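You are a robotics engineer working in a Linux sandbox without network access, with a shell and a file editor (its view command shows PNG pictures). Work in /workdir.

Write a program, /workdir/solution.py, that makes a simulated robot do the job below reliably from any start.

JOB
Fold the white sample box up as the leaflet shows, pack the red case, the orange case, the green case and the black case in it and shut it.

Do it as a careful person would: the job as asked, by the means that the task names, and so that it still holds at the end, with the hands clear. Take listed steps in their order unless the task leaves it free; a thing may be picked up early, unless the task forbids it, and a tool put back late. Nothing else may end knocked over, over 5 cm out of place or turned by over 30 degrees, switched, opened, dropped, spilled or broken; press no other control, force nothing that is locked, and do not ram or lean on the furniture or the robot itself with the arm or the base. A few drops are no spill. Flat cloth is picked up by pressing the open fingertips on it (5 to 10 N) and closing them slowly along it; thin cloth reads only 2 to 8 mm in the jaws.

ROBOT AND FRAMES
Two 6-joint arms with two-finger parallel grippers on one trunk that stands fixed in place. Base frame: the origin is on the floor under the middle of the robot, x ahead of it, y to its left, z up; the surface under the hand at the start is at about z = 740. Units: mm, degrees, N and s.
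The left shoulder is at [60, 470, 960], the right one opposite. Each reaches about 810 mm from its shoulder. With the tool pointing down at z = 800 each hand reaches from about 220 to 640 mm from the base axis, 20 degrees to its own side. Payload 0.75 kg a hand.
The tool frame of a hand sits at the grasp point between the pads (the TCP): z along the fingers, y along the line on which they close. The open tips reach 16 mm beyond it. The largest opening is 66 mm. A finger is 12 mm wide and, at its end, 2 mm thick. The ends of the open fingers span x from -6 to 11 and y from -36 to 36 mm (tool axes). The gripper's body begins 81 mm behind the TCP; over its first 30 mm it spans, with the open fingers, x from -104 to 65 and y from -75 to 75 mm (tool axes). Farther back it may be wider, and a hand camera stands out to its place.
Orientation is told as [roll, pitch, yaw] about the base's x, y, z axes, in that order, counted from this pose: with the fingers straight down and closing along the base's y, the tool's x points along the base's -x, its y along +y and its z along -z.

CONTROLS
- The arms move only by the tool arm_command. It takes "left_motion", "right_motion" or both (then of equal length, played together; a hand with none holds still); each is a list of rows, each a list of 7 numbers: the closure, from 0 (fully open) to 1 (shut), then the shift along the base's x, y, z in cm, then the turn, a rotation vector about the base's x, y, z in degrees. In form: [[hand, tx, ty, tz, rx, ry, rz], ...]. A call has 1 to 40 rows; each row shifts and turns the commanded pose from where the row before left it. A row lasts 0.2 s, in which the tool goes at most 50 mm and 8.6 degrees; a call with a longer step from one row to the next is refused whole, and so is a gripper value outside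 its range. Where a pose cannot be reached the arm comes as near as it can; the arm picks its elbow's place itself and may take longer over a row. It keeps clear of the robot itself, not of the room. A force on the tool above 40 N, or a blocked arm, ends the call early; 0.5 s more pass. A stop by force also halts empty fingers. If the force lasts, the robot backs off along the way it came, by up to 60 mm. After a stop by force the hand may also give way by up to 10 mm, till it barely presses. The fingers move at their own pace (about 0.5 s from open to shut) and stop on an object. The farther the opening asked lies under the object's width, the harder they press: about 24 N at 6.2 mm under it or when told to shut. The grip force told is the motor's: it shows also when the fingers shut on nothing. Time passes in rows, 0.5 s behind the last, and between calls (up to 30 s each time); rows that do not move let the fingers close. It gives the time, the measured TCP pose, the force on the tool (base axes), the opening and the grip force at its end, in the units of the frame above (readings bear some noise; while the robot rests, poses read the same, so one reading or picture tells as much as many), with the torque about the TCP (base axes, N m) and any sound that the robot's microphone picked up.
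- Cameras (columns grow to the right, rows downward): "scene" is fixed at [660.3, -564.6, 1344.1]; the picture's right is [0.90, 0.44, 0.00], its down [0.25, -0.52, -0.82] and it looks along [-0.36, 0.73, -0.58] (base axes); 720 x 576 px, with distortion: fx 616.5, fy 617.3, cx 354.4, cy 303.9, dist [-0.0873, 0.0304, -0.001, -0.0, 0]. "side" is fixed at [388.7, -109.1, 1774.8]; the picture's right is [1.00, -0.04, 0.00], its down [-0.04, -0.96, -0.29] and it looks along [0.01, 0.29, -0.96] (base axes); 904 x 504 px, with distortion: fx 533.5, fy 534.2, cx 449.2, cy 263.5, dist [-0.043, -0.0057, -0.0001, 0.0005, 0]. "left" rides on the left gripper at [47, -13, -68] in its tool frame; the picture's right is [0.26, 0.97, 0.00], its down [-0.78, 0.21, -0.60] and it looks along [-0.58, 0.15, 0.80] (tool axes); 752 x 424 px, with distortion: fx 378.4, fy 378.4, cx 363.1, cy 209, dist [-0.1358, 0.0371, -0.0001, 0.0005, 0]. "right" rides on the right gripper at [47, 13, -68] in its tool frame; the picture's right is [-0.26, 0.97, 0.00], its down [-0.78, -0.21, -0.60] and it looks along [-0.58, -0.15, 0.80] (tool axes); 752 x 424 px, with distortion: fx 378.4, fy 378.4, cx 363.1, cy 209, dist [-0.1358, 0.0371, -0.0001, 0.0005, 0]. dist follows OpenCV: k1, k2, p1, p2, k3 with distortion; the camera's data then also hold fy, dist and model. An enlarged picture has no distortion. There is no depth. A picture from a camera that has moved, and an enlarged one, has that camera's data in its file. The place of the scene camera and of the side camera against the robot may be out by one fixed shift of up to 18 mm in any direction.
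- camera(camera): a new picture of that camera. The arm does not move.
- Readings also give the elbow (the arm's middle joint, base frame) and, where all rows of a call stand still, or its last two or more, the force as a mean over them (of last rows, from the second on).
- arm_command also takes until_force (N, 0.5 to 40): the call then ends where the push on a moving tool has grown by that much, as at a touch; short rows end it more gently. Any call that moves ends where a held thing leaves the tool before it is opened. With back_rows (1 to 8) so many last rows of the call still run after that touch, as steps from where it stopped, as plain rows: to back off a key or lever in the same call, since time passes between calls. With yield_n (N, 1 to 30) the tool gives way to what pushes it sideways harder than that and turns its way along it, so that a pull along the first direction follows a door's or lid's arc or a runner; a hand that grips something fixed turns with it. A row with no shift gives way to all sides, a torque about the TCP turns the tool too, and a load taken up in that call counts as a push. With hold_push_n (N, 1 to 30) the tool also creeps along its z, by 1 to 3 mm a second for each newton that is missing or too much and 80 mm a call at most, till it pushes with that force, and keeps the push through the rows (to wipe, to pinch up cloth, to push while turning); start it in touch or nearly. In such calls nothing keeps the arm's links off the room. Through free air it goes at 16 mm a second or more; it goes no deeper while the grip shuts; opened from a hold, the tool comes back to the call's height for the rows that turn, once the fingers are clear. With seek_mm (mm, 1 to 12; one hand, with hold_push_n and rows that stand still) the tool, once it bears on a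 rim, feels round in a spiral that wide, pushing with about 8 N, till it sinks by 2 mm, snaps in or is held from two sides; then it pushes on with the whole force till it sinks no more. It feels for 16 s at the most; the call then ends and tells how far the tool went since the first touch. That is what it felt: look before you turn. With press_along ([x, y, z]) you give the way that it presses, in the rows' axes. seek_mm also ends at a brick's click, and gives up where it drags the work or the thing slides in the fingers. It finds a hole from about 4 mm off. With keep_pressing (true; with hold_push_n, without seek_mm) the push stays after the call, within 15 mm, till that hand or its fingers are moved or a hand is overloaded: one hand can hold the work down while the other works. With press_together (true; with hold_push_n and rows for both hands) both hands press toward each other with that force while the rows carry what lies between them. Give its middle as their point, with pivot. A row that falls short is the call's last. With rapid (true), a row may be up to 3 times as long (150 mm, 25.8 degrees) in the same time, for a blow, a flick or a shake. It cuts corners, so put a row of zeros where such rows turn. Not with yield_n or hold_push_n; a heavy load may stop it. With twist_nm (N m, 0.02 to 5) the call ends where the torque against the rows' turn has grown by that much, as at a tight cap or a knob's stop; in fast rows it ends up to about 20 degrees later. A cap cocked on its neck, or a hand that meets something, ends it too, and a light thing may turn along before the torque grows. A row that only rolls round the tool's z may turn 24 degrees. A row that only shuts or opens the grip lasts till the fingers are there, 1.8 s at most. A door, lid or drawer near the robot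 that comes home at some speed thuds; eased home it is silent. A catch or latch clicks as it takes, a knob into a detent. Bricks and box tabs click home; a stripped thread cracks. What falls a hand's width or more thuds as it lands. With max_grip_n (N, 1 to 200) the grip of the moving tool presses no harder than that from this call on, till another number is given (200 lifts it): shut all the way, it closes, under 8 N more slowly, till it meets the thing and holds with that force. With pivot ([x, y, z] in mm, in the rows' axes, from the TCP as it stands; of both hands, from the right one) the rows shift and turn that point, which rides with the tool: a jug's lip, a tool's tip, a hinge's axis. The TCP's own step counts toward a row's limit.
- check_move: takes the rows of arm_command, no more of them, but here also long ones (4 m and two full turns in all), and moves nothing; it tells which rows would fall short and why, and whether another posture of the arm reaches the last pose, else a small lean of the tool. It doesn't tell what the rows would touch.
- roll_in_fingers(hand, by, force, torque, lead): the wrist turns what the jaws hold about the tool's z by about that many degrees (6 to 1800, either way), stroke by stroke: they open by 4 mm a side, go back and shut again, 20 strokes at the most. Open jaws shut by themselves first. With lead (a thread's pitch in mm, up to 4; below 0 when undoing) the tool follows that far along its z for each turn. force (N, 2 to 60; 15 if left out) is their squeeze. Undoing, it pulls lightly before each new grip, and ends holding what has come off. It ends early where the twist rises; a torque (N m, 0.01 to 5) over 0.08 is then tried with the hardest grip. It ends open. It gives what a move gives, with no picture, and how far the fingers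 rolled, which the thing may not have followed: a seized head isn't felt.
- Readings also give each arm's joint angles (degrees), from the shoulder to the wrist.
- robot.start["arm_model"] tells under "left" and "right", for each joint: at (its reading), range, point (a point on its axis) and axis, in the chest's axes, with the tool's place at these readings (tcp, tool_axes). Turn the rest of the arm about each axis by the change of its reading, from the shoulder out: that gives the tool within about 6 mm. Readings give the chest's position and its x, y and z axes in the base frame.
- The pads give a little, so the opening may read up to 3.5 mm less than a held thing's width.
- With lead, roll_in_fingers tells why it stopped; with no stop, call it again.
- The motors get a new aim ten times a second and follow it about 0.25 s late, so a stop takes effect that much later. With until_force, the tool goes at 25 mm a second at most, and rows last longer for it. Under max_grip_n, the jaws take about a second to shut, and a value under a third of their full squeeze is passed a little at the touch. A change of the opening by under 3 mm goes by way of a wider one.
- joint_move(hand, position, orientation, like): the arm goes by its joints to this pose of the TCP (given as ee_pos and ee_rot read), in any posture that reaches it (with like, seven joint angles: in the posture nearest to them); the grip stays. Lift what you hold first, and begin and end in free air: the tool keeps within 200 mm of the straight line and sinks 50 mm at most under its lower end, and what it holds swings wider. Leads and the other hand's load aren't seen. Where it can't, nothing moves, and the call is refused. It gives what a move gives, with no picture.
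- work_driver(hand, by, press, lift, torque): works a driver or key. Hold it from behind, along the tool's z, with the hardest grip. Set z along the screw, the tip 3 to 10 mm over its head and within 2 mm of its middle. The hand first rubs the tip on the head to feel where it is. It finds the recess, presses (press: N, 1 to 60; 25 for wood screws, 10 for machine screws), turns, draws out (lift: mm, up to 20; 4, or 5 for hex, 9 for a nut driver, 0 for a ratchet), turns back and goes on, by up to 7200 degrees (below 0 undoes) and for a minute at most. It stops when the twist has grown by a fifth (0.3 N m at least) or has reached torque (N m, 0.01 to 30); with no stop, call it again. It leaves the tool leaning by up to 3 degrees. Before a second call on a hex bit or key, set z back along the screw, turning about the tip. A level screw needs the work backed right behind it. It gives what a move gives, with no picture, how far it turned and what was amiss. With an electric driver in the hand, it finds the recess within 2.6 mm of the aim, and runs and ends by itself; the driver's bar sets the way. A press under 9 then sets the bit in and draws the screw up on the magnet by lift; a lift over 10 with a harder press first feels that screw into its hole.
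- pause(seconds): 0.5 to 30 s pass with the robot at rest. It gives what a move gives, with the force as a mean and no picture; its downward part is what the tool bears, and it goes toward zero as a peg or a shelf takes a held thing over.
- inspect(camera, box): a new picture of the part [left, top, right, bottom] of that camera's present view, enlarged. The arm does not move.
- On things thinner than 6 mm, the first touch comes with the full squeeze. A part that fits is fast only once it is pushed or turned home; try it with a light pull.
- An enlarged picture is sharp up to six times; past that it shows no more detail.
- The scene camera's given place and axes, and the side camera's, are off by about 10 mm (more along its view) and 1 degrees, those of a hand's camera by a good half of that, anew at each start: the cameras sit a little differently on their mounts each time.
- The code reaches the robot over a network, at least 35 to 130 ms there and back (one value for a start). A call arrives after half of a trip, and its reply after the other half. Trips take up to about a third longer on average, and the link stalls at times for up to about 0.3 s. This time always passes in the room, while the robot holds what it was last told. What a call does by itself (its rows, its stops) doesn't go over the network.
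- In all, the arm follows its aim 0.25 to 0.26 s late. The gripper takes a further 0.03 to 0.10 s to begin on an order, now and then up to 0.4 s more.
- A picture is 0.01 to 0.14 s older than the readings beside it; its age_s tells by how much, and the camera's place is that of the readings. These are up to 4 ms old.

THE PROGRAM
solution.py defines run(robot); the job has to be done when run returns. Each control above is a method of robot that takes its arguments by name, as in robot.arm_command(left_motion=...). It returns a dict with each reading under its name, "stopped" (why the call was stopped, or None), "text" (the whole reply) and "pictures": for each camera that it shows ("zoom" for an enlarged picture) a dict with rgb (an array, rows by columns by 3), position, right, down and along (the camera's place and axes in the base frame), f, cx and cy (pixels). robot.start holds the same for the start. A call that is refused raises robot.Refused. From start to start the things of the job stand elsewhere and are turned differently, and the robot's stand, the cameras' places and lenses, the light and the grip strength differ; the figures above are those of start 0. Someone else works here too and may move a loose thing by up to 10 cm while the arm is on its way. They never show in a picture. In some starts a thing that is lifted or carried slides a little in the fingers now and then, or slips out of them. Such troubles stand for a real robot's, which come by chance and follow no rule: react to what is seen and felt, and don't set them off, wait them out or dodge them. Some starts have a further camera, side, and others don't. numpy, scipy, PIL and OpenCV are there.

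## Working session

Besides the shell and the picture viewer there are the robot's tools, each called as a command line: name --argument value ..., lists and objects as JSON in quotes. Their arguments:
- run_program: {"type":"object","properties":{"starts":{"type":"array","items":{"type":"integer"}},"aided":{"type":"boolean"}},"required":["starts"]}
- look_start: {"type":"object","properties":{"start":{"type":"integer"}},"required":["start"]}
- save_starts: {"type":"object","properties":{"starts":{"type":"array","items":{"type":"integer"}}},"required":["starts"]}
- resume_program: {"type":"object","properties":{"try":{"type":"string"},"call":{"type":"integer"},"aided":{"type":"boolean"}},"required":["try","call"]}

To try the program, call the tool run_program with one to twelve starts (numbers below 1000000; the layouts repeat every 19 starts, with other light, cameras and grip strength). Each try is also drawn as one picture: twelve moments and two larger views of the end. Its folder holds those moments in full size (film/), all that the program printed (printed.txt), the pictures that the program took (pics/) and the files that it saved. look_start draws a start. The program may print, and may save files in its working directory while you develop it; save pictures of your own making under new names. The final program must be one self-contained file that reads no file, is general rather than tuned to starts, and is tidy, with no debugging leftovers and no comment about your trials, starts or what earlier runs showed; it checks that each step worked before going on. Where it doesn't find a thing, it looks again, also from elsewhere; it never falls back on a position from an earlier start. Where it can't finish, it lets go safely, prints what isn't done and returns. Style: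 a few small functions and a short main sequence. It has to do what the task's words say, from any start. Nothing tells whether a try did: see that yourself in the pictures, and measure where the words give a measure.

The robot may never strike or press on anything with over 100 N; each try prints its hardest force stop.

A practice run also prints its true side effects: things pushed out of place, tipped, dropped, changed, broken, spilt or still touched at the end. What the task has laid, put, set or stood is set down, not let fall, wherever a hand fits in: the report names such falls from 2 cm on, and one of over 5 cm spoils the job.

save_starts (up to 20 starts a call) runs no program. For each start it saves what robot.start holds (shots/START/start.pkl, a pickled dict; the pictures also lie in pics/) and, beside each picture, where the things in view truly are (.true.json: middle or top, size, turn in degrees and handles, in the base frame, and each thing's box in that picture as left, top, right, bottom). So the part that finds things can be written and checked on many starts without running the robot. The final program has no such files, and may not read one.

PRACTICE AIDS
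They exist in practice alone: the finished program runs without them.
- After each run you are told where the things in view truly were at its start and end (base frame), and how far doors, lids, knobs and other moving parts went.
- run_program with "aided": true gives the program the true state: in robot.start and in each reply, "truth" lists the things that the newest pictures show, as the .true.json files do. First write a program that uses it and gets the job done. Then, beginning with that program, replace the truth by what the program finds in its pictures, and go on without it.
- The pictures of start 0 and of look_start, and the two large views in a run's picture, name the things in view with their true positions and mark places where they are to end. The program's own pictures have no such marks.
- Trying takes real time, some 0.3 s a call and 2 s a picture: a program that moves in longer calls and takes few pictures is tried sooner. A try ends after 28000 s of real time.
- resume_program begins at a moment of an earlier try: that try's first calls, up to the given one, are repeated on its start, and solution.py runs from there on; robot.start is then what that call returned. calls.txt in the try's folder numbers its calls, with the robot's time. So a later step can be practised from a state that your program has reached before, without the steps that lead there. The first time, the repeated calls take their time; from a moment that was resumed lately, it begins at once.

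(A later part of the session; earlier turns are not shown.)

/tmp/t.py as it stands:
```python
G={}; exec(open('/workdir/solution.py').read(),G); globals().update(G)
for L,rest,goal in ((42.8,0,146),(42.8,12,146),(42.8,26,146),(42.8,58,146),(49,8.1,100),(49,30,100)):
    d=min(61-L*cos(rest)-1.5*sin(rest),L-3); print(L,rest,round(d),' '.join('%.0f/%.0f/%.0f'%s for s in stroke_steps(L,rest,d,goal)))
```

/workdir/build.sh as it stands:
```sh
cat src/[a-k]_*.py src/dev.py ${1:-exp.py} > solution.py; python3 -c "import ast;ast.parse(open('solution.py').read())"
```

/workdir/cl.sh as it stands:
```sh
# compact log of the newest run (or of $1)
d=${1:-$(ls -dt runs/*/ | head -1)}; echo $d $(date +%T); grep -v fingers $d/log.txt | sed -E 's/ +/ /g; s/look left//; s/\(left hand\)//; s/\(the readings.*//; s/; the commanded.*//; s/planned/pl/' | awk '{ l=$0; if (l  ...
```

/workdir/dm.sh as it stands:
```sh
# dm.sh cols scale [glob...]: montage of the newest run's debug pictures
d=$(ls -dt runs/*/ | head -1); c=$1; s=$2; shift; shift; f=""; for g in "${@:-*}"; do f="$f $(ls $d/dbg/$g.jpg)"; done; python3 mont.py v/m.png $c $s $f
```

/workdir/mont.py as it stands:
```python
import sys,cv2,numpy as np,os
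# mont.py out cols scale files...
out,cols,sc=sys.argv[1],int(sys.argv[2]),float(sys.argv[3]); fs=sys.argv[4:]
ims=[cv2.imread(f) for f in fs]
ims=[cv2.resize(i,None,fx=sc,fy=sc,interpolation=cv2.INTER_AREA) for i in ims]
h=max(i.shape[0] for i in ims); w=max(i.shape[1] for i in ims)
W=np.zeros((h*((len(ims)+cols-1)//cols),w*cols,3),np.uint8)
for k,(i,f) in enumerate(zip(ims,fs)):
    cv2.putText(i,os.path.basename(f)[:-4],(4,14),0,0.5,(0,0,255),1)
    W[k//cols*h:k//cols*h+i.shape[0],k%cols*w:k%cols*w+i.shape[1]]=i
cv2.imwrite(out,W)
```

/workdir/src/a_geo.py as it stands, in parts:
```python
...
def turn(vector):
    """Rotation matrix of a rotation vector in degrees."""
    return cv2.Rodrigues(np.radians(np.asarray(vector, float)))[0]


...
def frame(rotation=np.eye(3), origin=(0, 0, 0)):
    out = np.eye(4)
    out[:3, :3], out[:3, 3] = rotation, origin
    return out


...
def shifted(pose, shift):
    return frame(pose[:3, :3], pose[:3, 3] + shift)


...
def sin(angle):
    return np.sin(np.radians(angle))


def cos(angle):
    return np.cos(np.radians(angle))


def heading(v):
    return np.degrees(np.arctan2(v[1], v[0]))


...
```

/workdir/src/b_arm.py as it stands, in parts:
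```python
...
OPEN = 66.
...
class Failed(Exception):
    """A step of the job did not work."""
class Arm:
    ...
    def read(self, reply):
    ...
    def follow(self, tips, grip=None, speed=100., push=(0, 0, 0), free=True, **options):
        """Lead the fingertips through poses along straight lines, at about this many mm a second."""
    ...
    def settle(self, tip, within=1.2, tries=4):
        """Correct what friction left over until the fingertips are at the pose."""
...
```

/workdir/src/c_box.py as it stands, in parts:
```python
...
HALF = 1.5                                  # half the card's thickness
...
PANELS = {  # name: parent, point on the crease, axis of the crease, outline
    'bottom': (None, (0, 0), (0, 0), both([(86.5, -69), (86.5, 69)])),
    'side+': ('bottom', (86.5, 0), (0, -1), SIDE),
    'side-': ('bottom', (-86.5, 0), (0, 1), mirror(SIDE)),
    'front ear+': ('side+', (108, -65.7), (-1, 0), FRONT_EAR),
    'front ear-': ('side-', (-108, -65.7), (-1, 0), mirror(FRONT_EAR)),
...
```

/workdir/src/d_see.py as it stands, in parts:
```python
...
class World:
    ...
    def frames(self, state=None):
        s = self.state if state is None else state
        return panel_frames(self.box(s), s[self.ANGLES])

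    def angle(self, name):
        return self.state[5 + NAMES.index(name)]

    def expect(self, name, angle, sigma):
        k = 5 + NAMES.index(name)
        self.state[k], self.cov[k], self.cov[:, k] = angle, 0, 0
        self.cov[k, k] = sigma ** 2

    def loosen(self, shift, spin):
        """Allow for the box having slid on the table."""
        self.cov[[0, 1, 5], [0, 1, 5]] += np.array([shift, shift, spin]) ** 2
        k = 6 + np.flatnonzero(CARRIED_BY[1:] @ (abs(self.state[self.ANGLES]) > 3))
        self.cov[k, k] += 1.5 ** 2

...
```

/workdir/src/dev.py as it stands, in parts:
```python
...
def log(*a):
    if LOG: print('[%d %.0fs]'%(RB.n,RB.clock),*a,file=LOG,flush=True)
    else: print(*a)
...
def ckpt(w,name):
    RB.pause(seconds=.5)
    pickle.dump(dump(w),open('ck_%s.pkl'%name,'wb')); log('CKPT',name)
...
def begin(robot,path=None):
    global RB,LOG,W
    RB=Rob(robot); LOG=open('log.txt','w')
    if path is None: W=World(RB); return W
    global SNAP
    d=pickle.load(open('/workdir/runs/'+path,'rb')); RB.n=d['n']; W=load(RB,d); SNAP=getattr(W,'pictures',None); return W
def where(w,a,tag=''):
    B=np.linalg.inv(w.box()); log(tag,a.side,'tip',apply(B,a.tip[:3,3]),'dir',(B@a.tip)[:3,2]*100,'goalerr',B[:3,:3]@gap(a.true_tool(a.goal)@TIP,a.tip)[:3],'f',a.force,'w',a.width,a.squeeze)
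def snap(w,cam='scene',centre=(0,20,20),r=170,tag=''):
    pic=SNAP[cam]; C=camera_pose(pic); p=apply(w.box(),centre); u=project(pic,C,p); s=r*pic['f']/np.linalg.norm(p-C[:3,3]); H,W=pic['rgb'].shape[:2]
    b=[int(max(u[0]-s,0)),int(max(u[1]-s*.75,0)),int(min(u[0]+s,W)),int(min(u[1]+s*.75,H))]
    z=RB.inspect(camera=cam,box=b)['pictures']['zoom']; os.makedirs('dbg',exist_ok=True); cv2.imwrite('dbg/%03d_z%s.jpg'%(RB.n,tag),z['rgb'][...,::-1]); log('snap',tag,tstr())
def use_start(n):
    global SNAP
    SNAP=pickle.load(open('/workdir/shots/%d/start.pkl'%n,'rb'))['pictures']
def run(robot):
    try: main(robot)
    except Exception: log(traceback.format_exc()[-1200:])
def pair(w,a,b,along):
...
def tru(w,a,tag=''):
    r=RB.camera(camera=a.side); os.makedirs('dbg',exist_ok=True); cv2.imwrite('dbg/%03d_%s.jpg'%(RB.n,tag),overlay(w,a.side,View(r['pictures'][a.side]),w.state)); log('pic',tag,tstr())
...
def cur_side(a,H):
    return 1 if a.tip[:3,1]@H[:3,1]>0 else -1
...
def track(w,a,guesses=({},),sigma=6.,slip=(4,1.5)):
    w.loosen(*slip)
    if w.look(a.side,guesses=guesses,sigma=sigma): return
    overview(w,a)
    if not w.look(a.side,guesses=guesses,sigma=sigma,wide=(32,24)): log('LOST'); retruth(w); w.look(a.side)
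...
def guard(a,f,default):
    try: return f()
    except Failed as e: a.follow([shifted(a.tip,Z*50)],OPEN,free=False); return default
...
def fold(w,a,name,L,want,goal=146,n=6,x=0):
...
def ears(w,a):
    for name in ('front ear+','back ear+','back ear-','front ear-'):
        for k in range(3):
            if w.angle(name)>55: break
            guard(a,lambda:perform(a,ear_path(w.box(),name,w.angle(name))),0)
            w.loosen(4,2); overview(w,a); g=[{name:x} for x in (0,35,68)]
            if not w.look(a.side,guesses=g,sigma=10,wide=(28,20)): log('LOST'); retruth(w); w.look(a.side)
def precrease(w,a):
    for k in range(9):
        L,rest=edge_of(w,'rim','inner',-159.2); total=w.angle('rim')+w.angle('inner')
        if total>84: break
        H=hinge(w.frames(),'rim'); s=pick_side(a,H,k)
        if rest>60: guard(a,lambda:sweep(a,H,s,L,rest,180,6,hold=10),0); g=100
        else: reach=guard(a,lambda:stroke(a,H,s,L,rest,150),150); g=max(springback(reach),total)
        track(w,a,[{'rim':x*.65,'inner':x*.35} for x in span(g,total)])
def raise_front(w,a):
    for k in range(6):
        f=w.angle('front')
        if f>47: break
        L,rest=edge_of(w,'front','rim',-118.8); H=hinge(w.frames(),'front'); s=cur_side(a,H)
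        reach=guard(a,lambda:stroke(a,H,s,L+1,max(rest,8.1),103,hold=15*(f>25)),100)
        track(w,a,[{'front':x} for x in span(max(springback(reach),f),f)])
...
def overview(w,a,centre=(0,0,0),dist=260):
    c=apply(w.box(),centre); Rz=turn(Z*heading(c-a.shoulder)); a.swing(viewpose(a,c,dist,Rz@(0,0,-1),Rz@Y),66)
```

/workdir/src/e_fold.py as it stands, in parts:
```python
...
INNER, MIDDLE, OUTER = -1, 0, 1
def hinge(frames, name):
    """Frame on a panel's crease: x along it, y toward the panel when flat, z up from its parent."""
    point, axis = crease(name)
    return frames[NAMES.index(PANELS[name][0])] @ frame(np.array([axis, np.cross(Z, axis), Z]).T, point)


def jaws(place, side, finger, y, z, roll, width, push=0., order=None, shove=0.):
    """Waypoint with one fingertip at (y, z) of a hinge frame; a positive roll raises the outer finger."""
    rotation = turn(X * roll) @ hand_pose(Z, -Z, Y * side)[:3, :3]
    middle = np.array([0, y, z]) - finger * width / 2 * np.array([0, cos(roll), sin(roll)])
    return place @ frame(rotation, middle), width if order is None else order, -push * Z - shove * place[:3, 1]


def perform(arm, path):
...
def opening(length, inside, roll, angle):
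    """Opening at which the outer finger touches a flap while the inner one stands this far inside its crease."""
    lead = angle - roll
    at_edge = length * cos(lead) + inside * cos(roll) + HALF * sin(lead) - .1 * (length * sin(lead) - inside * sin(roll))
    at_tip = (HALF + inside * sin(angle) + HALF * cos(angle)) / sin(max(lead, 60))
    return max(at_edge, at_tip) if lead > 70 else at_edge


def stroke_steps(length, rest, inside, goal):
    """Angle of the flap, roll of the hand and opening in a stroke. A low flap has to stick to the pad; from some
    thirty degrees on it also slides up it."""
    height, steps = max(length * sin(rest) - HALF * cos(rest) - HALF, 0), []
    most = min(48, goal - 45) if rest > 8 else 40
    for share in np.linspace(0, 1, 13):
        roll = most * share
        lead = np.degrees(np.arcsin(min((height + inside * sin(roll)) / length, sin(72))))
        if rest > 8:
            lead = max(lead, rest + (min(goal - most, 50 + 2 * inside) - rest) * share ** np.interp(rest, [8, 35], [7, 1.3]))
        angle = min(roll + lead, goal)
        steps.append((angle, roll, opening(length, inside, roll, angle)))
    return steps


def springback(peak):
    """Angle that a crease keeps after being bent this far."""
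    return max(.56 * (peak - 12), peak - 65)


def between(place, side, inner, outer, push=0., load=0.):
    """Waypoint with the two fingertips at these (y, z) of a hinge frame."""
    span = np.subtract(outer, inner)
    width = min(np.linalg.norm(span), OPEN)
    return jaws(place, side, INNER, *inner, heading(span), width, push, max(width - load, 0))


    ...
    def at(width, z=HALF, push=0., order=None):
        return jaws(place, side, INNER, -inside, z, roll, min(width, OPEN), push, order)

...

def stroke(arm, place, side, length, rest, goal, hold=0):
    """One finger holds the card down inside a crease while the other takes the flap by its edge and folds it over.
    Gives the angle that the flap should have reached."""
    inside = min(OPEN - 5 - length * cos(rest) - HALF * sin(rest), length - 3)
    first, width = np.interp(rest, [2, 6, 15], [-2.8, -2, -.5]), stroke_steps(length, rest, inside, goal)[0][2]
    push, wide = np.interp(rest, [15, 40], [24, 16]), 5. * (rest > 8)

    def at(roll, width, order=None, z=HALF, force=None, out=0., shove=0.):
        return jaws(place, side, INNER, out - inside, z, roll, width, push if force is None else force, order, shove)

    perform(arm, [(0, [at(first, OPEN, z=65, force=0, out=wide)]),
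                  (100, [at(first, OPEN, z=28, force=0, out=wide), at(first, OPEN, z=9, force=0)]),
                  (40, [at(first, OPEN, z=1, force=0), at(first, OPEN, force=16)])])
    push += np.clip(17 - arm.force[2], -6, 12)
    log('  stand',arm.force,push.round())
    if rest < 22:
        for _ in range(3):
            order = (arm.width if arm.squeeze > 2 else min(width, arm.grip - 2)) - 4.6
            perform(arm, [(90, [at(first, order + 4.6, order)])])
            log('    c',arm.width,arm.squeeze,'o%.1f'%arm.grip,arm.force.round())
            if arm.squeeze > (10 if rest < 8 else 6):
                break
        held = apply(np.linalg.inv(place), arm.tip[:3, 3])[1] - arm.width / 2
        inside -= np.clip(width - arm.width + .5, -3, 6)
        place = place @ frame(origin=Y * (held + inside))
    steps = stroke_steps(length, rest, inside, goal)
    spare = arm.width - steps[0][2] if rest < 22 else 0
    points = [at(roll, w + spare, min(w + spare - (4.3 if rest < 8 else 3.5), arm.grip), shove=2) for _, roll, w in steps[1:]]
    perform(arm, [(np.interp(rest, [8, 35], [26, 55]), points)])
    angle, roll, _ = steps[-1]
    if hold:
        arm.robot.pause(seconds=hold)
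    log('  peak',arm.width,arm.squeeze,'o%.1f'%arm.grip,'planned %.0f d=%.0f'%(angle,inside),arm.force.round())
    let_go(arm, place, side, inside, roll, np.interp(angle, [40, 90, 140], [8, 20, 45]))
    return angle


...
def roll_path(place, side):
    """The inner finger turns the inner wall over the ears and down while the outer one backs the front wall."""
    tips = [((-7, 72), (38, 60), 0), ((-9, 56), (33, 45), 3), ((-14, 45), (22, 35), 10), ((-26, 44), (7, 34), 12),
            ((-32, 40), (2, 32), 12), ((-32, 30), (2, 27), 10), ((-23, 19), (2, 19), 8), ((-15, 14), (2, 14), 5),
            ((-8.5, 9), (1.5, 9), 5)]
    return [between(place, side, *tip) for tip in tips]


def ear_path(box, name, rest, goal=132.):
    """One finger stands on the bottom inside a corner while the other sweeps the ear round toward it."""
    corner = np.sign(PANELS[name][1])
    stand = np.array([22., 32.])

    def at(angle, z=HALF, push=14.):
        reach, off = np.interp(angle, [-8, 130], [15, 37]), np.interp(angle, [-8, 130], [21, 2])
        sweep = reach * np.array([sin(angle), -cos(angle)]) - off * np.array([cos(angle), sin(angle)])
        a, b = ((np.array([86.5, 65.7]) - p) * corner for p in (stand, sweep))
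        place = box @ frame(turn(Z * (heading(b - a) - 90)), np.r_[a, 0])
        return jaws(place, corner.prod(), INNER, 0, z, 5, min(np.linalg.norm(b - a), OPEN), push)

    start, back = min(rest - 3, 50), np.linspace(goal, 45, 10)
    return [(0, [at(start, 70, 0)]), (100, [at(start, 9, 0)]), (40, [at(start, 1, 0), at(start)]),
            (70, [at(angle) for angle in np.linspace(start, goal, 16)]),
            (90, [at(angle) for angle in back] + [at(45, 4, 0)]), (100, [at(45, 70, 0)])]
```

```bash
cd /workdir && python3 - <<'E'
s=open('src/e_fold.py').read()
a=s.index('def stroke_steps'); b=s.index('def springback')
s=s[:a]+'''def stroke_steps(length, rest, inside, goal):
    """Angle of the flap, roll of the hand and opening in a stroke. The flap's edge sticks to the pad until it is
    steep enough to slide up it."""
    height, steps = max(length * sin(rest) - HALF * cos(rest) - HALF, 0), []
    for roll in np.arange(0, 41 if rest < 8 else 49, 4):
        lead = np.degrees(np.arcsin(min((height + inside * sin(roll)) / length, sin(72))))
        steps.append((roll + lead, roll))
    if lead > 58:
        steps += [(angle, min(roll, 150 - .7 * angle)) for angle in np.arange(roll + lead + 6, 95 + 2 * inside, 6)]
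    return [(angle, roll, opening(length, inside, roll, angle)) for angle, roll in steps if angle <= goal]


'''+s[b:]
s=s.replace('''                  (100, [at(first, OPEN, z=28, force=0, out=wide), at(first, OPEN, z=9, force=0)]),
                  (40, [at(first, OPEN, z=1, force=0), at(first, OPEN, force=16)])])
''','''                  (100, [at(first, OPEN, z=28, force=0, out=wide), at(first, OPEN, z=9, force=0)])])
    arm.settle(at(first, OPEN, z=9)[0], 3., 1)
    perform(arm, [(50, [at(first, OPEN, z=1, force=0), at(first, OPEN, force=16)])])
''')
s=s.replace("push, wide = np.interp(rest, [15, 40], [24, 16]),","push, wide = np.interp(rest, [8, 20, 40], [24, 20, 15]),")
s=s.replace("push += np.clip(17 - arm.force[2], -6, 12)","push += np.clip(17 - arm.force[2], -3, 12)")
s=s.replace("def stroke(arm","def stroke(arm")
s=s.replace("min(w + spare - (4.3 if rest < 8 else 3.5), arm.grip)","min(w + spare - (4.3 if rest < 8 else 3.), arm.grip)")
open('src/e_fold.py','w').write(s)
E
cat > exp.py <<'E'
def main(robot):
    w=begin(robot,'013_start18/ck_cal.pkl'); use_start(18); a=w.arms['left']
    fold(w,a,'side+',42.8,68); fold(w,a,'side-',42.8,68); ckpt(w,'a')
    ears(w,a); ckpt(w,'b')
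    precrease(w,a); ckpt(w,'c'); raise_front(w,a); ckpt(w,'d')
    H=hinge(w.frames(),'front'); P=roll_path(H,cur_side(a,H))
    perform(a,[(0,[(shifted(P[0][0],Z*30),P[0][1],P[0][2])]),(100,P[:1])]); snap(w,centre=(0,-60,30),r=120,tag='p0')
    for k,p in enumerate(P[1:],1):
        perform(a,[(30,[p])]); where(w,a,'p%d'%k); snap(w,centre=(0,-60,30),r=120,tag='p%d'%k)
    perform(a,[(30,[between(H,cur_side(a,H),(-8.5,1.5),(1.5,1.5),10,10)])]); where(w,a,'pinch'); snap(w,centre=(0,-60,30),r=120,tag='q')
    a.follow([a.tip],30); a.follow([shifted(a.tip,Z*70)]); snap(w,centre=(0,-60,30),r=120,tag='r'); overview(w,a); tru(w,a,'end')
E
python3 - <<'E'
s=open('/workdir/src/dev.py').read()
s=s.replace("""        for k in range(3):
            if w.angle(name)>55: break
""","""        for k in range(3):
            if w.angle(name)>55: break
            if k==2: raise Failed(name)
""")
s=s.replace("        if total>84: break\n","        if total>84: break\n        if k==8: raise Failed('roll')\n")
s=s.replace("        if f>47: break\n","        if f>47: break\n        if k==5: raise Failed('front')\n")
s=s.replace("reach=guard(a,lambda:stroke(a,H,s,L+1,max(rest,8.1),103,hold=15*(f>25)),100)","reach=guard(a,lambda:stroke(a,H,s,L+1,max(rest,8.1),103,hold=15*(f>30)),100)")
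s=s.replace("g=[{name:x} for x in (0,35,68)]","g=[{name:x} for x in (68,35,0)]")
open('/workdir/src/dev.py','w').write(s)
E
sh build.sh; python3 /tmp/t.py; N=3 python3 mock.py 18 013_start18/ck_cal.pkl
```

```text
42.8 0 18 0/0/61 6/4/61 11/8/61 17/12/61 23/16/60 28/20/60 34/24/59 40/28/58 45/32/57 50/36/57 56/40/56
42.8 12 19 8/0/61 14/4/61 20/8/60 25/12/60 31/16/59 37/20/59 43/24/58 48/28/57 54/32/56 59/36/55 65/40/53 70/44/52 76/48/51
42.8 26 22 22/0/61 28/4/60 34/8/59 41/12/58 47/16/57 53/20/56 59/24/54 66/28/52 72/32/51 78/36/49 84/40/47 91/44/45 97/48/42
42.8 58 37 53/0/61 63/4/57 74/8/52 84/12/48 88/16/47 92/20/47 96/24/46 100/28/45 104/32/44 108/36/43 112/40/41 116/44/40 120/48/38 126/48/34 132/48/29 138/48/25 144/48/22
49 8.1 12 5/0/61 10/4/61 15/8/61 20/12/60 25/16/60 30/20/60 34/24/59 39/28/59 44/32/58 49/36/58 54/40/57 59/44/56 63/48/55
49 30 18 26/0/60 32/4/60 38/8/59 43/12/58 49/16/57 55/20/56 60/24/55 66/28/53 71/32/52 77/36/50 83/40/49 88/44/47 93/48/45
[150 326s] snap r T(404 214 741 y31 t0) 
[152 329s] pic end T(404 214 741 y31 t0) 
```

resume_program --try "013_start18" --call 8 --aided true

```text
start 18: the program ran to its end; ended at 265 s after 97 calls; force stops 0; side effects: none; picture: runs/054_start18/film.png
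truly, at the start (base frame, mm): white sample box middle [404.0, 214.0, 741.0], turned 31.0 degrees; case middle [617.0, 96.0, 748.0], turned -80.0 degrees; white sample box inside top [403.0, 216.0, 743.0], turned 31.0 degrees; case middle [542.0, -77.0, 748.0], turned 33.0 degrees; case middle [657.0, -128.0, 748.0], turned 2.0 degrees; case middle [413.0, -58.0, 748.0], turned -4.0 degrees; white sample box left side middle [311.0, 158.0, 741.0], turned to 0.0 degrees (shut 90.0, open 0.0); white sample box front wall middle [451.0, 137.0, 741.0], turned to -0.0 degrees (shut 90.0, open 0.0); white sample box left front ear middle [360.0, 79.0, 741.0], turned to -0.0 degrees (shut 90.0, open 0.0); white sample box wall top middle [464.0, 116.0, 741.0], turned to -0.0 degrees (shut 90.0, open 0.0); white sample box back wall middle [356.0, 292.0, 741.0], turned to -0.0 degrees (shut 90.0, open 0.0); white sample box left back ear middle [265.0, 235.0, 741.0], turned to 0.0 degrees (shut 90.0, open 0.0); white sample box inner wall middle [477.0, 95.0, 741.0], turned to 0.0 degrees (shut 90.0, open 0.0); white sample box right side middle [496.0, 271.0, 741.0], turned to 0.0 degrees (shut 90.0, open 0.0); white sample box right front ear middle [544.0, 191.0, 741.0], turned to -0.0 degrees (shut 90.0, open 0.0); white sample box right back ear middle [449.0, 347.0, 741.0], turned to 0.0 degrees (shut 90.0, open 0.0)
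truly, at the end (base frame, mm): white sample box middle [401.0, 203.0, 741.0], turned 47.0 degrees; case middle [617.0, 96.0, 748.0], turned -80.0 degrees; white sample box inside top [400.0, 204.0, 743.0], turned 47.0 degrees; case middle [542.0, -77.0, 748.0], turned 33.0 degrees; case middle [657.0, -128.0, 748.0], turned 2.0 degrees; case middle [413.0, -58.0, 748.0], turned -4.0 degrees; white sample box left back ear middle [271.0, 196.0, 761.0], turned to -0.2 degrees (shut 90.0, open 0.0); white sample box left side middle [336.0, 134.0, 762.0], turned to 68.2 degrees (shut 90.0, open 0.0); white sample box back wall middle [335.0, 265.0, 742.0], turned to 0.0 degrees (shut 90.0, open 0.0); white sample box right back ear middle [407.0, 342.0, 752.0], turned to -1.4 degrees (shut 90.0, open 0.0); white sample box right side middle [473.0, 280.0, 752.0], turned to 30.0 degrees (shut 90.0, open 0.0); white sample box lid middle [272.0, 324.0, 742.0], turned to -0.0 degrees (shut 90.0, open 0.0); white sample box right front ear middle [518.0, 220.0, 774.0], turned to 71.2 degrees (shut 90.0, open 0.0); white sample box left front ear middle [404.0, 71.0, 761.0], turned to -0.2 degrees (shut 90.0, open 0.0); white sample box front wall middle [467.0, 141.0, 742.0], turned to 0.7 degrees (shut 90.0, open 0.0); white sample box left lid wing middle [203.0, 254.0, 742.0], turned to 0.1 degrees (shut 90.0, open 0.0)
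truly, parts that move: white sample box left side turns from 90 (shut) to 0 (open) degrees: 0 at the start, 0 to 134.2 on the way, 68.2 at the end; white sample box front wall turns from 90 (shut) to 0 (open) degrees: -0 at the start, -0 to 0.9 on the way, 0.7 at the end; white sample box left front ear turns from 90 (shut) to 0 (open) degrees: -0 at the start, -0.2 to 0.2 on the way, -0.2 at the end; white sample box wall top turns from 90 (shut) to 0 (open) degrees: -0 at the start, -0 to -0 on the way, -0 at the end; white sample box back wall turns from 90 (shut) to 0 (open) degrees: -0 at the start, -0 to 2.1 on the way, 0 at the end; white sample box left back ear turns from 90 (shut) to 0 (open) degrees: 0 at the start, -0.2 to 0.2 on the way, -0.2 at the end; white sample box inner wall turns from 90 (shut) to 0 (open) degrees: 0 at the start, 0 to 0 on the way, -0 at the end; white sample box right side turns from 90 (shut) to 0 (open) degrees: 0 at the start, 0 to 131.6 on the way, 30 at the end
```

```bash
cd /workdir && sh cl.sh | sed -E 's/\] [^|]*\|/] |/' | cut -c1-260
```

```text
runs/054_start18/ 21:17:35
 stand [-0.7 1.8 18. ] | T(404 217 741 y32 t0) s+=11
 stand [ 8.6 -2.8 17.8] | T(403 217 741 y33 t0) s+=21
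 stand [12.7 -5.5 16.7] | T(402 218 741 y33 t0) s+=35
 stand [ 9.5 -2.1 18.8] | T(394 216 741 y33 t0) s+=68
 stand [ 2.2 -4.2 22.4] | T(394 216 741 y33 t0) s+=68 F=1
 stand [ 4.8 -5.8 19.7] | T(392 217 742 y31 t0) s+=68 s-=11
 stand [ 6.4 -7.9 17.1] | T(391 217 741 y31 t0) s+=68 s-=14
 stand [ 1.3 -2.2 17.7] | T(392 217 741 y30 t0) s+=68 s-=34
 stand [ 4.2 -8.4 17.7] | T(400 217 741 y30 t0) s+=68 s-=69
[81 193s] CKPT a
[89 217s] | T(387 224 742 y27 t0) s+=60 s-=68 fe+=73
[97 241s] | T(400 202 742 y46 t0) s+=30 s-=68 fe+=72 be+=-1 w+=1
[105 265s] | T(401 203 741 y47 t0) s+=30 s-=68 fe+=71 be+=-1
 Traceback (most recent call last):; File "solution.py", line 844, in run; try: main(robot); ~~~~^^^^^^^; File "solution.py", line 941, in main; ears(w,a); ckpt(w,'b'); ~~~~^^^^^; File "solution.py", line 908, in ears; if k==2: raise Failed(name); ^^^^^^^^^^^^
```

```bash
cd /workdir && sed -i 's/traceback.format_exc()\[-1200:\]/"ERR "+" ".join(traceback.format_exc().split("\\n")[-5:])[-400:]/' src/dev.py && W=400 sh cl.sh | sed -E 's/stand \[[^]]*\]//; s/[0-9.]+\/[0-9]+ \[[^]]*\][^|]*\|/|/' | head -10 | cut -c1-200; bash dm.sh 3 0.55 '089_left' '097_left' '105_left'
```

```text
runs/054_start18/ 21:17:42
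  23.0; c 61.1 15.7 o56.4 [ 3. -0. 23.]; peak 53.8 0.0 o51.5 pl 56 d=18 [ 9. -4. 22.];[17 32s]  | T(404 217 741 y32 t0) s+=11
  22.0; c 60.5 11.7 o56.2 [ 6. -0. 20.]; peak 44.9 0.1 o47.7 pl 75 d=18 [ 6. 1. 21.];[24 51s]  | T(403 217 741 y33 t0) s+=21
  20.0; c 59.0 8.0 o56.1 [16. -5. 18.]; peak 43.6 0.1 o43.5 pl 85 d=18 [ 7. -1. 20.];[32 70s]  | T(402 218 741 y33 t0) s+=35
  14.0; peak 12.3 0.1 o12.5 pl 143 d=25 [ 3. 4. 18.];[38 87s]  | T(394 216 741 y33 t0) s+=68
  21.0; c 58.0 5.6 o56.4 [-5. -5. 24.]; c 53.3 0.0 o53.4 [-10. 2. 24.]; c 53.1 17.8 o46.8 [-11. -0. 25.]; peak 45.3 0.0 o45.5 pl 51 d=12 [-12. 2. 27.];[48 111s]  | T(394 216 741 y33 t0) s+=68 F=1
  21.0; c 58.7 7.3 o56.4 [-2. -3. 20.]; c 58.7 14.7 o54.1 [-3. -2. 21.]; peak 47.0 0.1 o50.0 pl 53 d=15 [-13. 3. 21.];[58 133s]  | T(392 217 742 y31 t0) s+=68 s-=11
  23.0; c 59.9 9.0 o56.2 [-2. -4. 18.]; peak 47.6 0.0 o48.0 pl 73 d=17 [-9. -1. 27.];[66 153s]  | T(391 217 741 y31 t0) s+=68 s-=14
  21.0; c 58.7 7.0 o56.2 [-4. 1. 21.]; peak 47.1 6.0 o46.3 pl 76 d=17 [-19. 4. 28.];[73 172s]  | T(392 217 741 y30 t0) s+=68 s-=34
  16.0; peak 12.1 0.1 o13.7 pl 138 d=25 [-20. 4. 22.];[80 190s]  | T(400 217 741 y30 t0) s+=68 s-=69
```

View /workdir/v/m.png

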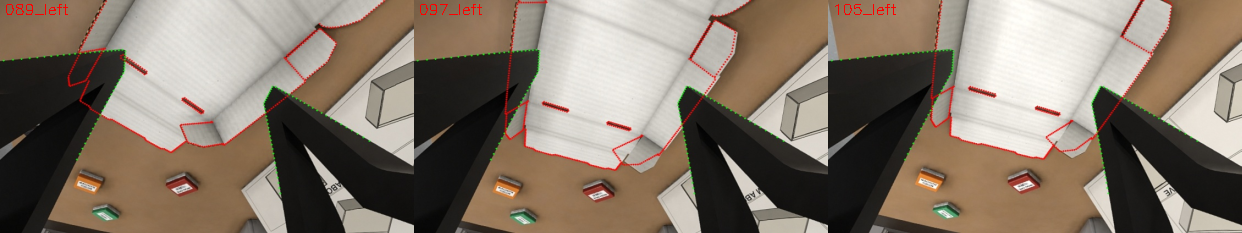

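```bash
cd /workdir && python3 - <<'E'
s=open('src/e_fold.py').read()
a=s.index('    spare = arm.width - steps[0][2]'); b=s.index('    angle, roll, _ = steps[-1]')
s=s[:a]+'''    for part in (steps[:5], steps[4:8], steps[7:]) if rest < 30 else [steps]:
        spare = arm.width - part[0][2] if rest < 22 or part[0][1] else 0
        points = [at(roll, w + spare, min(w + spare - np.interp(roll, [0, 45], [4.6, 3.2]), arm.grip), shove=2)
                  for _, roll, w in part[1:]]
        perform(arm, [(np.interp(rest, [8, 35], [28, 55]), points)])
        log('    r%d'%part[-1][1],arm.width,arm.squeeze,'o%.1f'%arm.grip)
        if rest < 8 and arm.width < arm.grip + .5:
            break
    steps = part
'''+s[b:]
a=s.index('def ear_path')
s=s[:a]+'''def ear_path(box, name, rest, goal=132.):
    """One finger stands on the bottom inside a corner while the other sweeps the ear round toward it."""
    corner = np.sign(PANELS[name][1])
    stand = np.array([22., 32.])

    def at(angle, z=HALF, push=14., wide=0.):
        reach, off = np.interp(angle, [-8, 130], [15, 37]), np.interp(angle, [-8, 130], [21, 2])
        sweep = reach * np.array([sin(angle), -cos(angle)]) - off * np.array([cos(angle), sin(angle)])
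        a, b = ((np.array([86.5, 65.7]) - p) * corner for p in (stand, sweep))
        place = box @ frame(turn(Z * (heading(b - a) - 90)), np.r_[a, 0])
        return jaws(place, corner.prod(), INNER, wide, z, 5, min(np.linalg.norm(b - a) + wide, OPEN), push)

    start, back = min(rest - 3, 50), np.linspace(goal, 45, 10)
    return [(0, [at(start, 70, 0, 13)]), (100, [at(start, 22, 0, 13), at(start, 8, 0, 2)]), (50, [at(start, 1, 0), at(start)]),
            (80, [at(angle) for angle in np.linspace(start, goal, 16)]),
            (110, [at(angle) for angle in back] + [at(45, 5, 0), at(45, 70, 0)])]
'''
open('src/e_fold.py','w').write(s)
s=open('src/dev.py').read()
s=s.replace("w.loosen(4,2); overview(w,a); g=","w.loosen(4,2); p=PANELS[name][0]; w.expect(p,w.angle(p),8); overview(w,a); g=")
open('src/dev.py','w').write(s)
s=open('exp.py').read()
s=s.replace("013_start18/ck_cal.pkl","054_start18/ck_a.pkl").replace("42.8,68)","42.8,74)").replace("a=w.arms['left']\n","a=w.arms['left']; track(w,a)\n")
open('exp.py','w').write(s)
E
sh build.sh; N=3 python3 mock.py 18 054_start18/ck_a.pkl; sed -n 80,82p runs/054_start18/calls.txt
```

```text
[193 256s] snap r T(404 214 741 y31 t0) 
[195 259s] pic end T(404 214 741 y31 t0) 

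80 189.6 s camera
81 193.0 s pause
82 197.8 s arm_command
```

resume_program --try "054_start18" --call 81 --aided true

```text
start 18: the program ran to its end; ended at 334 s after 54 calls; force stops 0; side effects: none; picture: runs/055_start18/film.png
truly, at the start (base frame, mm): white sample box middle [404.0, 214.0, 741.0], turned 31.0 degrees; case middle [617.0, 96.0, 748.0], turned -80.0 degrees; white sample box inside top [403.0, 216.0, 743.0], turned 31.0 degrees; case middle [542.0, -77.0, 748.0], turned 33.0 degrees; case middle [657.0, -128.0, 748.0], turned 2.0 degrees; case middle [413.0, -58.0, 748.0], turned -4.0 degrees; white sample box left side middle [311.0, 158.0, 741.0], turned to 0.0 degrees (shut 90.0, open 0.0); white sample box front wall middle [451.0, 137.0, 741.0], turned to -0.0 degrees (shut 90.0, open 0.0); white sample box left front ear middle [360.0, 79.0, 741.0], turned to -0.0 degrees (shut 90.0, open 0.0); white sample box wall top middle [464.0, 116.0, 741.0], turned to -0.0 degrees (shut 90.0, open 0.0); white sample box back wall middle [356.0, 292.0, 741.0], turned to -0.0 degrees (shut 90.0, open 0.0); white sample box left back ear middle [265.0, 235.0, 741.0], turned to 0.0 degrees (shut 90.0, open 0.0); white sample box inner wall middle [477.0, 95.0, 741.0], turned to 0.0 degrees (shut 90.0, open 0.0); white sample box right side middle [496.0, 271.0, 741.0], turned to 0.0 degrees (shut 90.0, open 0.0); white sample box right front ear middle [544.0, 191.0, 741.0], turned to -0.0 degrees (shut 90.0, open 0.0); white sample box right back ear middle [449.0, 347.0, 741.0], turned to 0.0 degrees (shut 90.0, open 0.0)
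truly, at the end (base frame, mm): white sample box middle [426.0, 212.0, 741.0], turned 32.0 degrees; case middle [617.0, 96.0, 748.0], turned -80.0 degrees; white sample box inside top [425.0, 213.0, 743.0], turned 32.0 degrees; case middle [542.0, -77.0, 748.0], turned 33.0 degrees; case middle [657.0, -128.0, 748.0], turned 2.0 degrees; case middle [413.0, -58.0, 748.0], turned -4.0 degrees; white sample box left side middle [335.0, 154.0, 742.0], turned to 0.2 degrees (shut 90.0, open 0.0); white sample box left back ear middle [287.0, 231.0, 742.0], turned to 0.7 degrees (shut 90.0, open 0.0); white sample box left front ear middle [384.0, 76.0, 742.0], turned to 0.6 degrees (shut 90.0, open 0.0); white sample box back wall middle [378.0, 289.0, 742.0], turned to 0.1 degrees (shut 90.0, open 0.0); white sample box front wall middle [474.0, 135.0, 742.0], turned to 0.6 degrees (shut 90.0, open 0.0); white sample box wall top middle [488.0, 114.0, 742.0], turned to -0.1 degrees (shut 90.0, open 0.0); white sample box inner wall middle [501.0, 93.0, 742.0], turned to -0.0 degrees (shut 90.0, open 0.0); white sample box left lid wing middle [248.0, 311.0, 742.0], turned to 0.3 degrees (shut 90.0, open 0.0); white sample box right side middle [504.0, 261.0, 762.0], turned to 75.3 degrees (shut 90.0, open 0.0); white sample box right back ear middle [456.0, 337.0, 762.0], turned to 0.0 degrees (shut 90.0, open 0.0)
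truly, parts that move: white sample box left side turns from 90 (shut) to 0 (open) degrees: 0 at the start, -0.2 to 1.2 on the way, 0.2 at the end; white sample box front wall turns from 90 (shut) to 0 (open) degrees: -0 at the start, -0 to 0.6 on the way, 0.6 at the end; white sample box left front ear turns from 90 (shut) to 0 (open) degrees: -0 at the start, -0 to 0.7 on the way, 0.6 at the end; white sample box wall top turns from 90 (shut) to 0 (open) degrees: -0 at the start, -0.1 to -0 on the way, -0.1 at the end; white sample box back wall turns from 90 (shut) to 0 (open) degrees: -0 at the start, -0 to 0.2 on the way, 0.1 at the end; white sample box left back ear turns from 90 (shut) to 0 (open) degrees: 0 at the start, 0 to 0.7 on the way, 0.7 at the end; white sample box inner wall turns from 90 (shut) to 0 (open) degrees: 0 at the start, 0 to 0 on the way, -0 at the end; white sample box right side turns from 90 (shut) to 0 (open) degrees: 0 at the start, 0 to 141.9 on the way, 75.3 at the end
```

```bash
cd /workdir && cat > c2.sh <<'E'
W=600 sh cl.sh $1 | sed -E 's/stand \[[^]]*\]//; s/ [0-9.]+\/[0-9]+ \[[^]]*\][^|]*\|//; s/dir \[[^]]*\]//; s/ +/ /g' | cut -c1-${WW:-250}
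E
sh c2.sh
```

```text
runs/055_start18/ 21:24:07
 RESYNC left [19.7 -4.1 28.9 -0.8 -1.6 2.5];[82 0s] T(393 201 741 y33 t0) s+=42 s-=1
[84 194s] T(393 201 741 y33 t0) s+=42 s-=1
 16.0; r48 16.4 5.4 o15.6; peak 16.4 5.4 o15.6 pl 144 d=31 [ 7. 0. 18.];[91 212s] T(391 201 741 y34 t0) s+=72 s-=1 fe+=-1 be+=-1
 16.0; r48 20.5 8.0 o20.6; peak 20.5 8.0 o20.6 pl 144 d=40 [-2. 11. 22.];[98 229s] T(388 201 741 y34 t0) s+=76 s-=1
 14.0; r48 20.5 0.0 o20.6; peak 20.5 0.0 o20.6 pl 144 d=40 [-19. 5. 21.];[105 246s] T(400 206 741 y34 t0) s+=76
 15.0; r48 13.6 0.1 o15.8; peak 13.6 0.1 o15.8 pl 144 d=32 [-16. 2. 21.];[111 262s] T(409 210 741 y34 t0) s+=76
 16.0; r48 12.0 0.1 o12.7; peak 12.0 0.1 o12.7 pl 144 d=26 [-12. -0. 22.];[117 279s] T(410 207 741 y33 t0) s+=76
 16.0; r48 12.2 0.2 o12.6; peak 12.2 0.2 o12.6 pl 144 d=26 [-16. 4. 23.];[123 297s] T(413 208 741 y33 t0) s+=76
 16.0; r48 11.7 0.1 o12.1; peak 11.7 0.1 o12.1 pl 144 d=25 [-14. -0. 23.];[129 315s] T(418 210 741 y33 t0) s+=75
 16.0; r48 13.2 0.0 o12.0; peak 13.2 0.0 o12.0 pl 144 d=25 [-14. -1. 23.];[135 334s] T(426 212 741 y32 t0) s+=75
 ERR File "solution.py", line 905, in fold if k==n: raise Failed(name) ^^^^^^^^^^^^^^^^^^ <run_path>.Failed: side- ;
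```

```bash
cd /workdir && ls && cat exp.py && cat build.sh && cat c2.sh && wc -l src/*.py
```

```text
an.py
build.sh
c2.sh
cal13.pkl
cl.sh
dm.sh
exp.py
geo.py
last.sh
mock.py
mont.py
pics
rect.py
runs
shots
solution.py
src
start0
top.py
v
def main(robot):
    w=begin(robot,'054_start18/ck_a.pkl'); use_start(18); a=w.arms['left']; track(w,a)
    fold(w,a,'side+',42.8,74); fold(w,a,'side-',42.8,74); ckpt(w,'a')
    ears(w,a); ckpt(w,'b')
    precrease(w,a); ckpt(w,'c'); raise_front(w,a); ckpt(w,'d')
    H=hinge(w.frames(),'front'); P=roll_path(H,cur_side(a,H))
    perform(a,[(0,[(shifted(P[0][0],Z*30),P[0][1],P[0][2])]),(100,P[:1])]); snap(w,centre=(0,-60,30),r=120,tag='p0')
    for k,p in enumerate(P[1:],1):
        perform(a,[(30,[p])]); where(w,a,'p%d'%k); snap(w,centre=(0,-60,30),r=120,tag='p%d'%k)
    perform(a,[(30,[between(H,cur_side(a,H),(-8.5,1.5),(1.5,1.5),10,10)])]); where(w,a,'pinch'); snap(w,centre=(0,-60,30),r=120,tag='q')
    a.follow([a.tip],30); a.follow([shifted(a.tip,Z*70)]); snap(w,centre=(0,-60,30),r=120,tag='r'); overview(w,a); tru(w,a,'end')
cat src/[a-k]_*.py src/dev.py ${1:-exp.py} > solution.py; python3 -c "import ast;ast.parse(open('solution.py').read())"
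W=600 sh cl.sh $1 | sed -E 's/stand \[[^]]*\]//; s/ [0-9.]+\/[0-9]+ \[[^]]*\][^|]*\|//; s/dir \[[^]]*\]//; s/ +/ /g' | cut -c1-${WW:-250}
   76 src/a_geo.py
  216 src/b_arm.py
  116 src/c_box.py
  212 src/d_see.py
  165 src/dev.py
   26 src/dev0.py
  158 src/e_fold.py
   26 src/kin0.py
  111 src/model0.py
 1106 total
```

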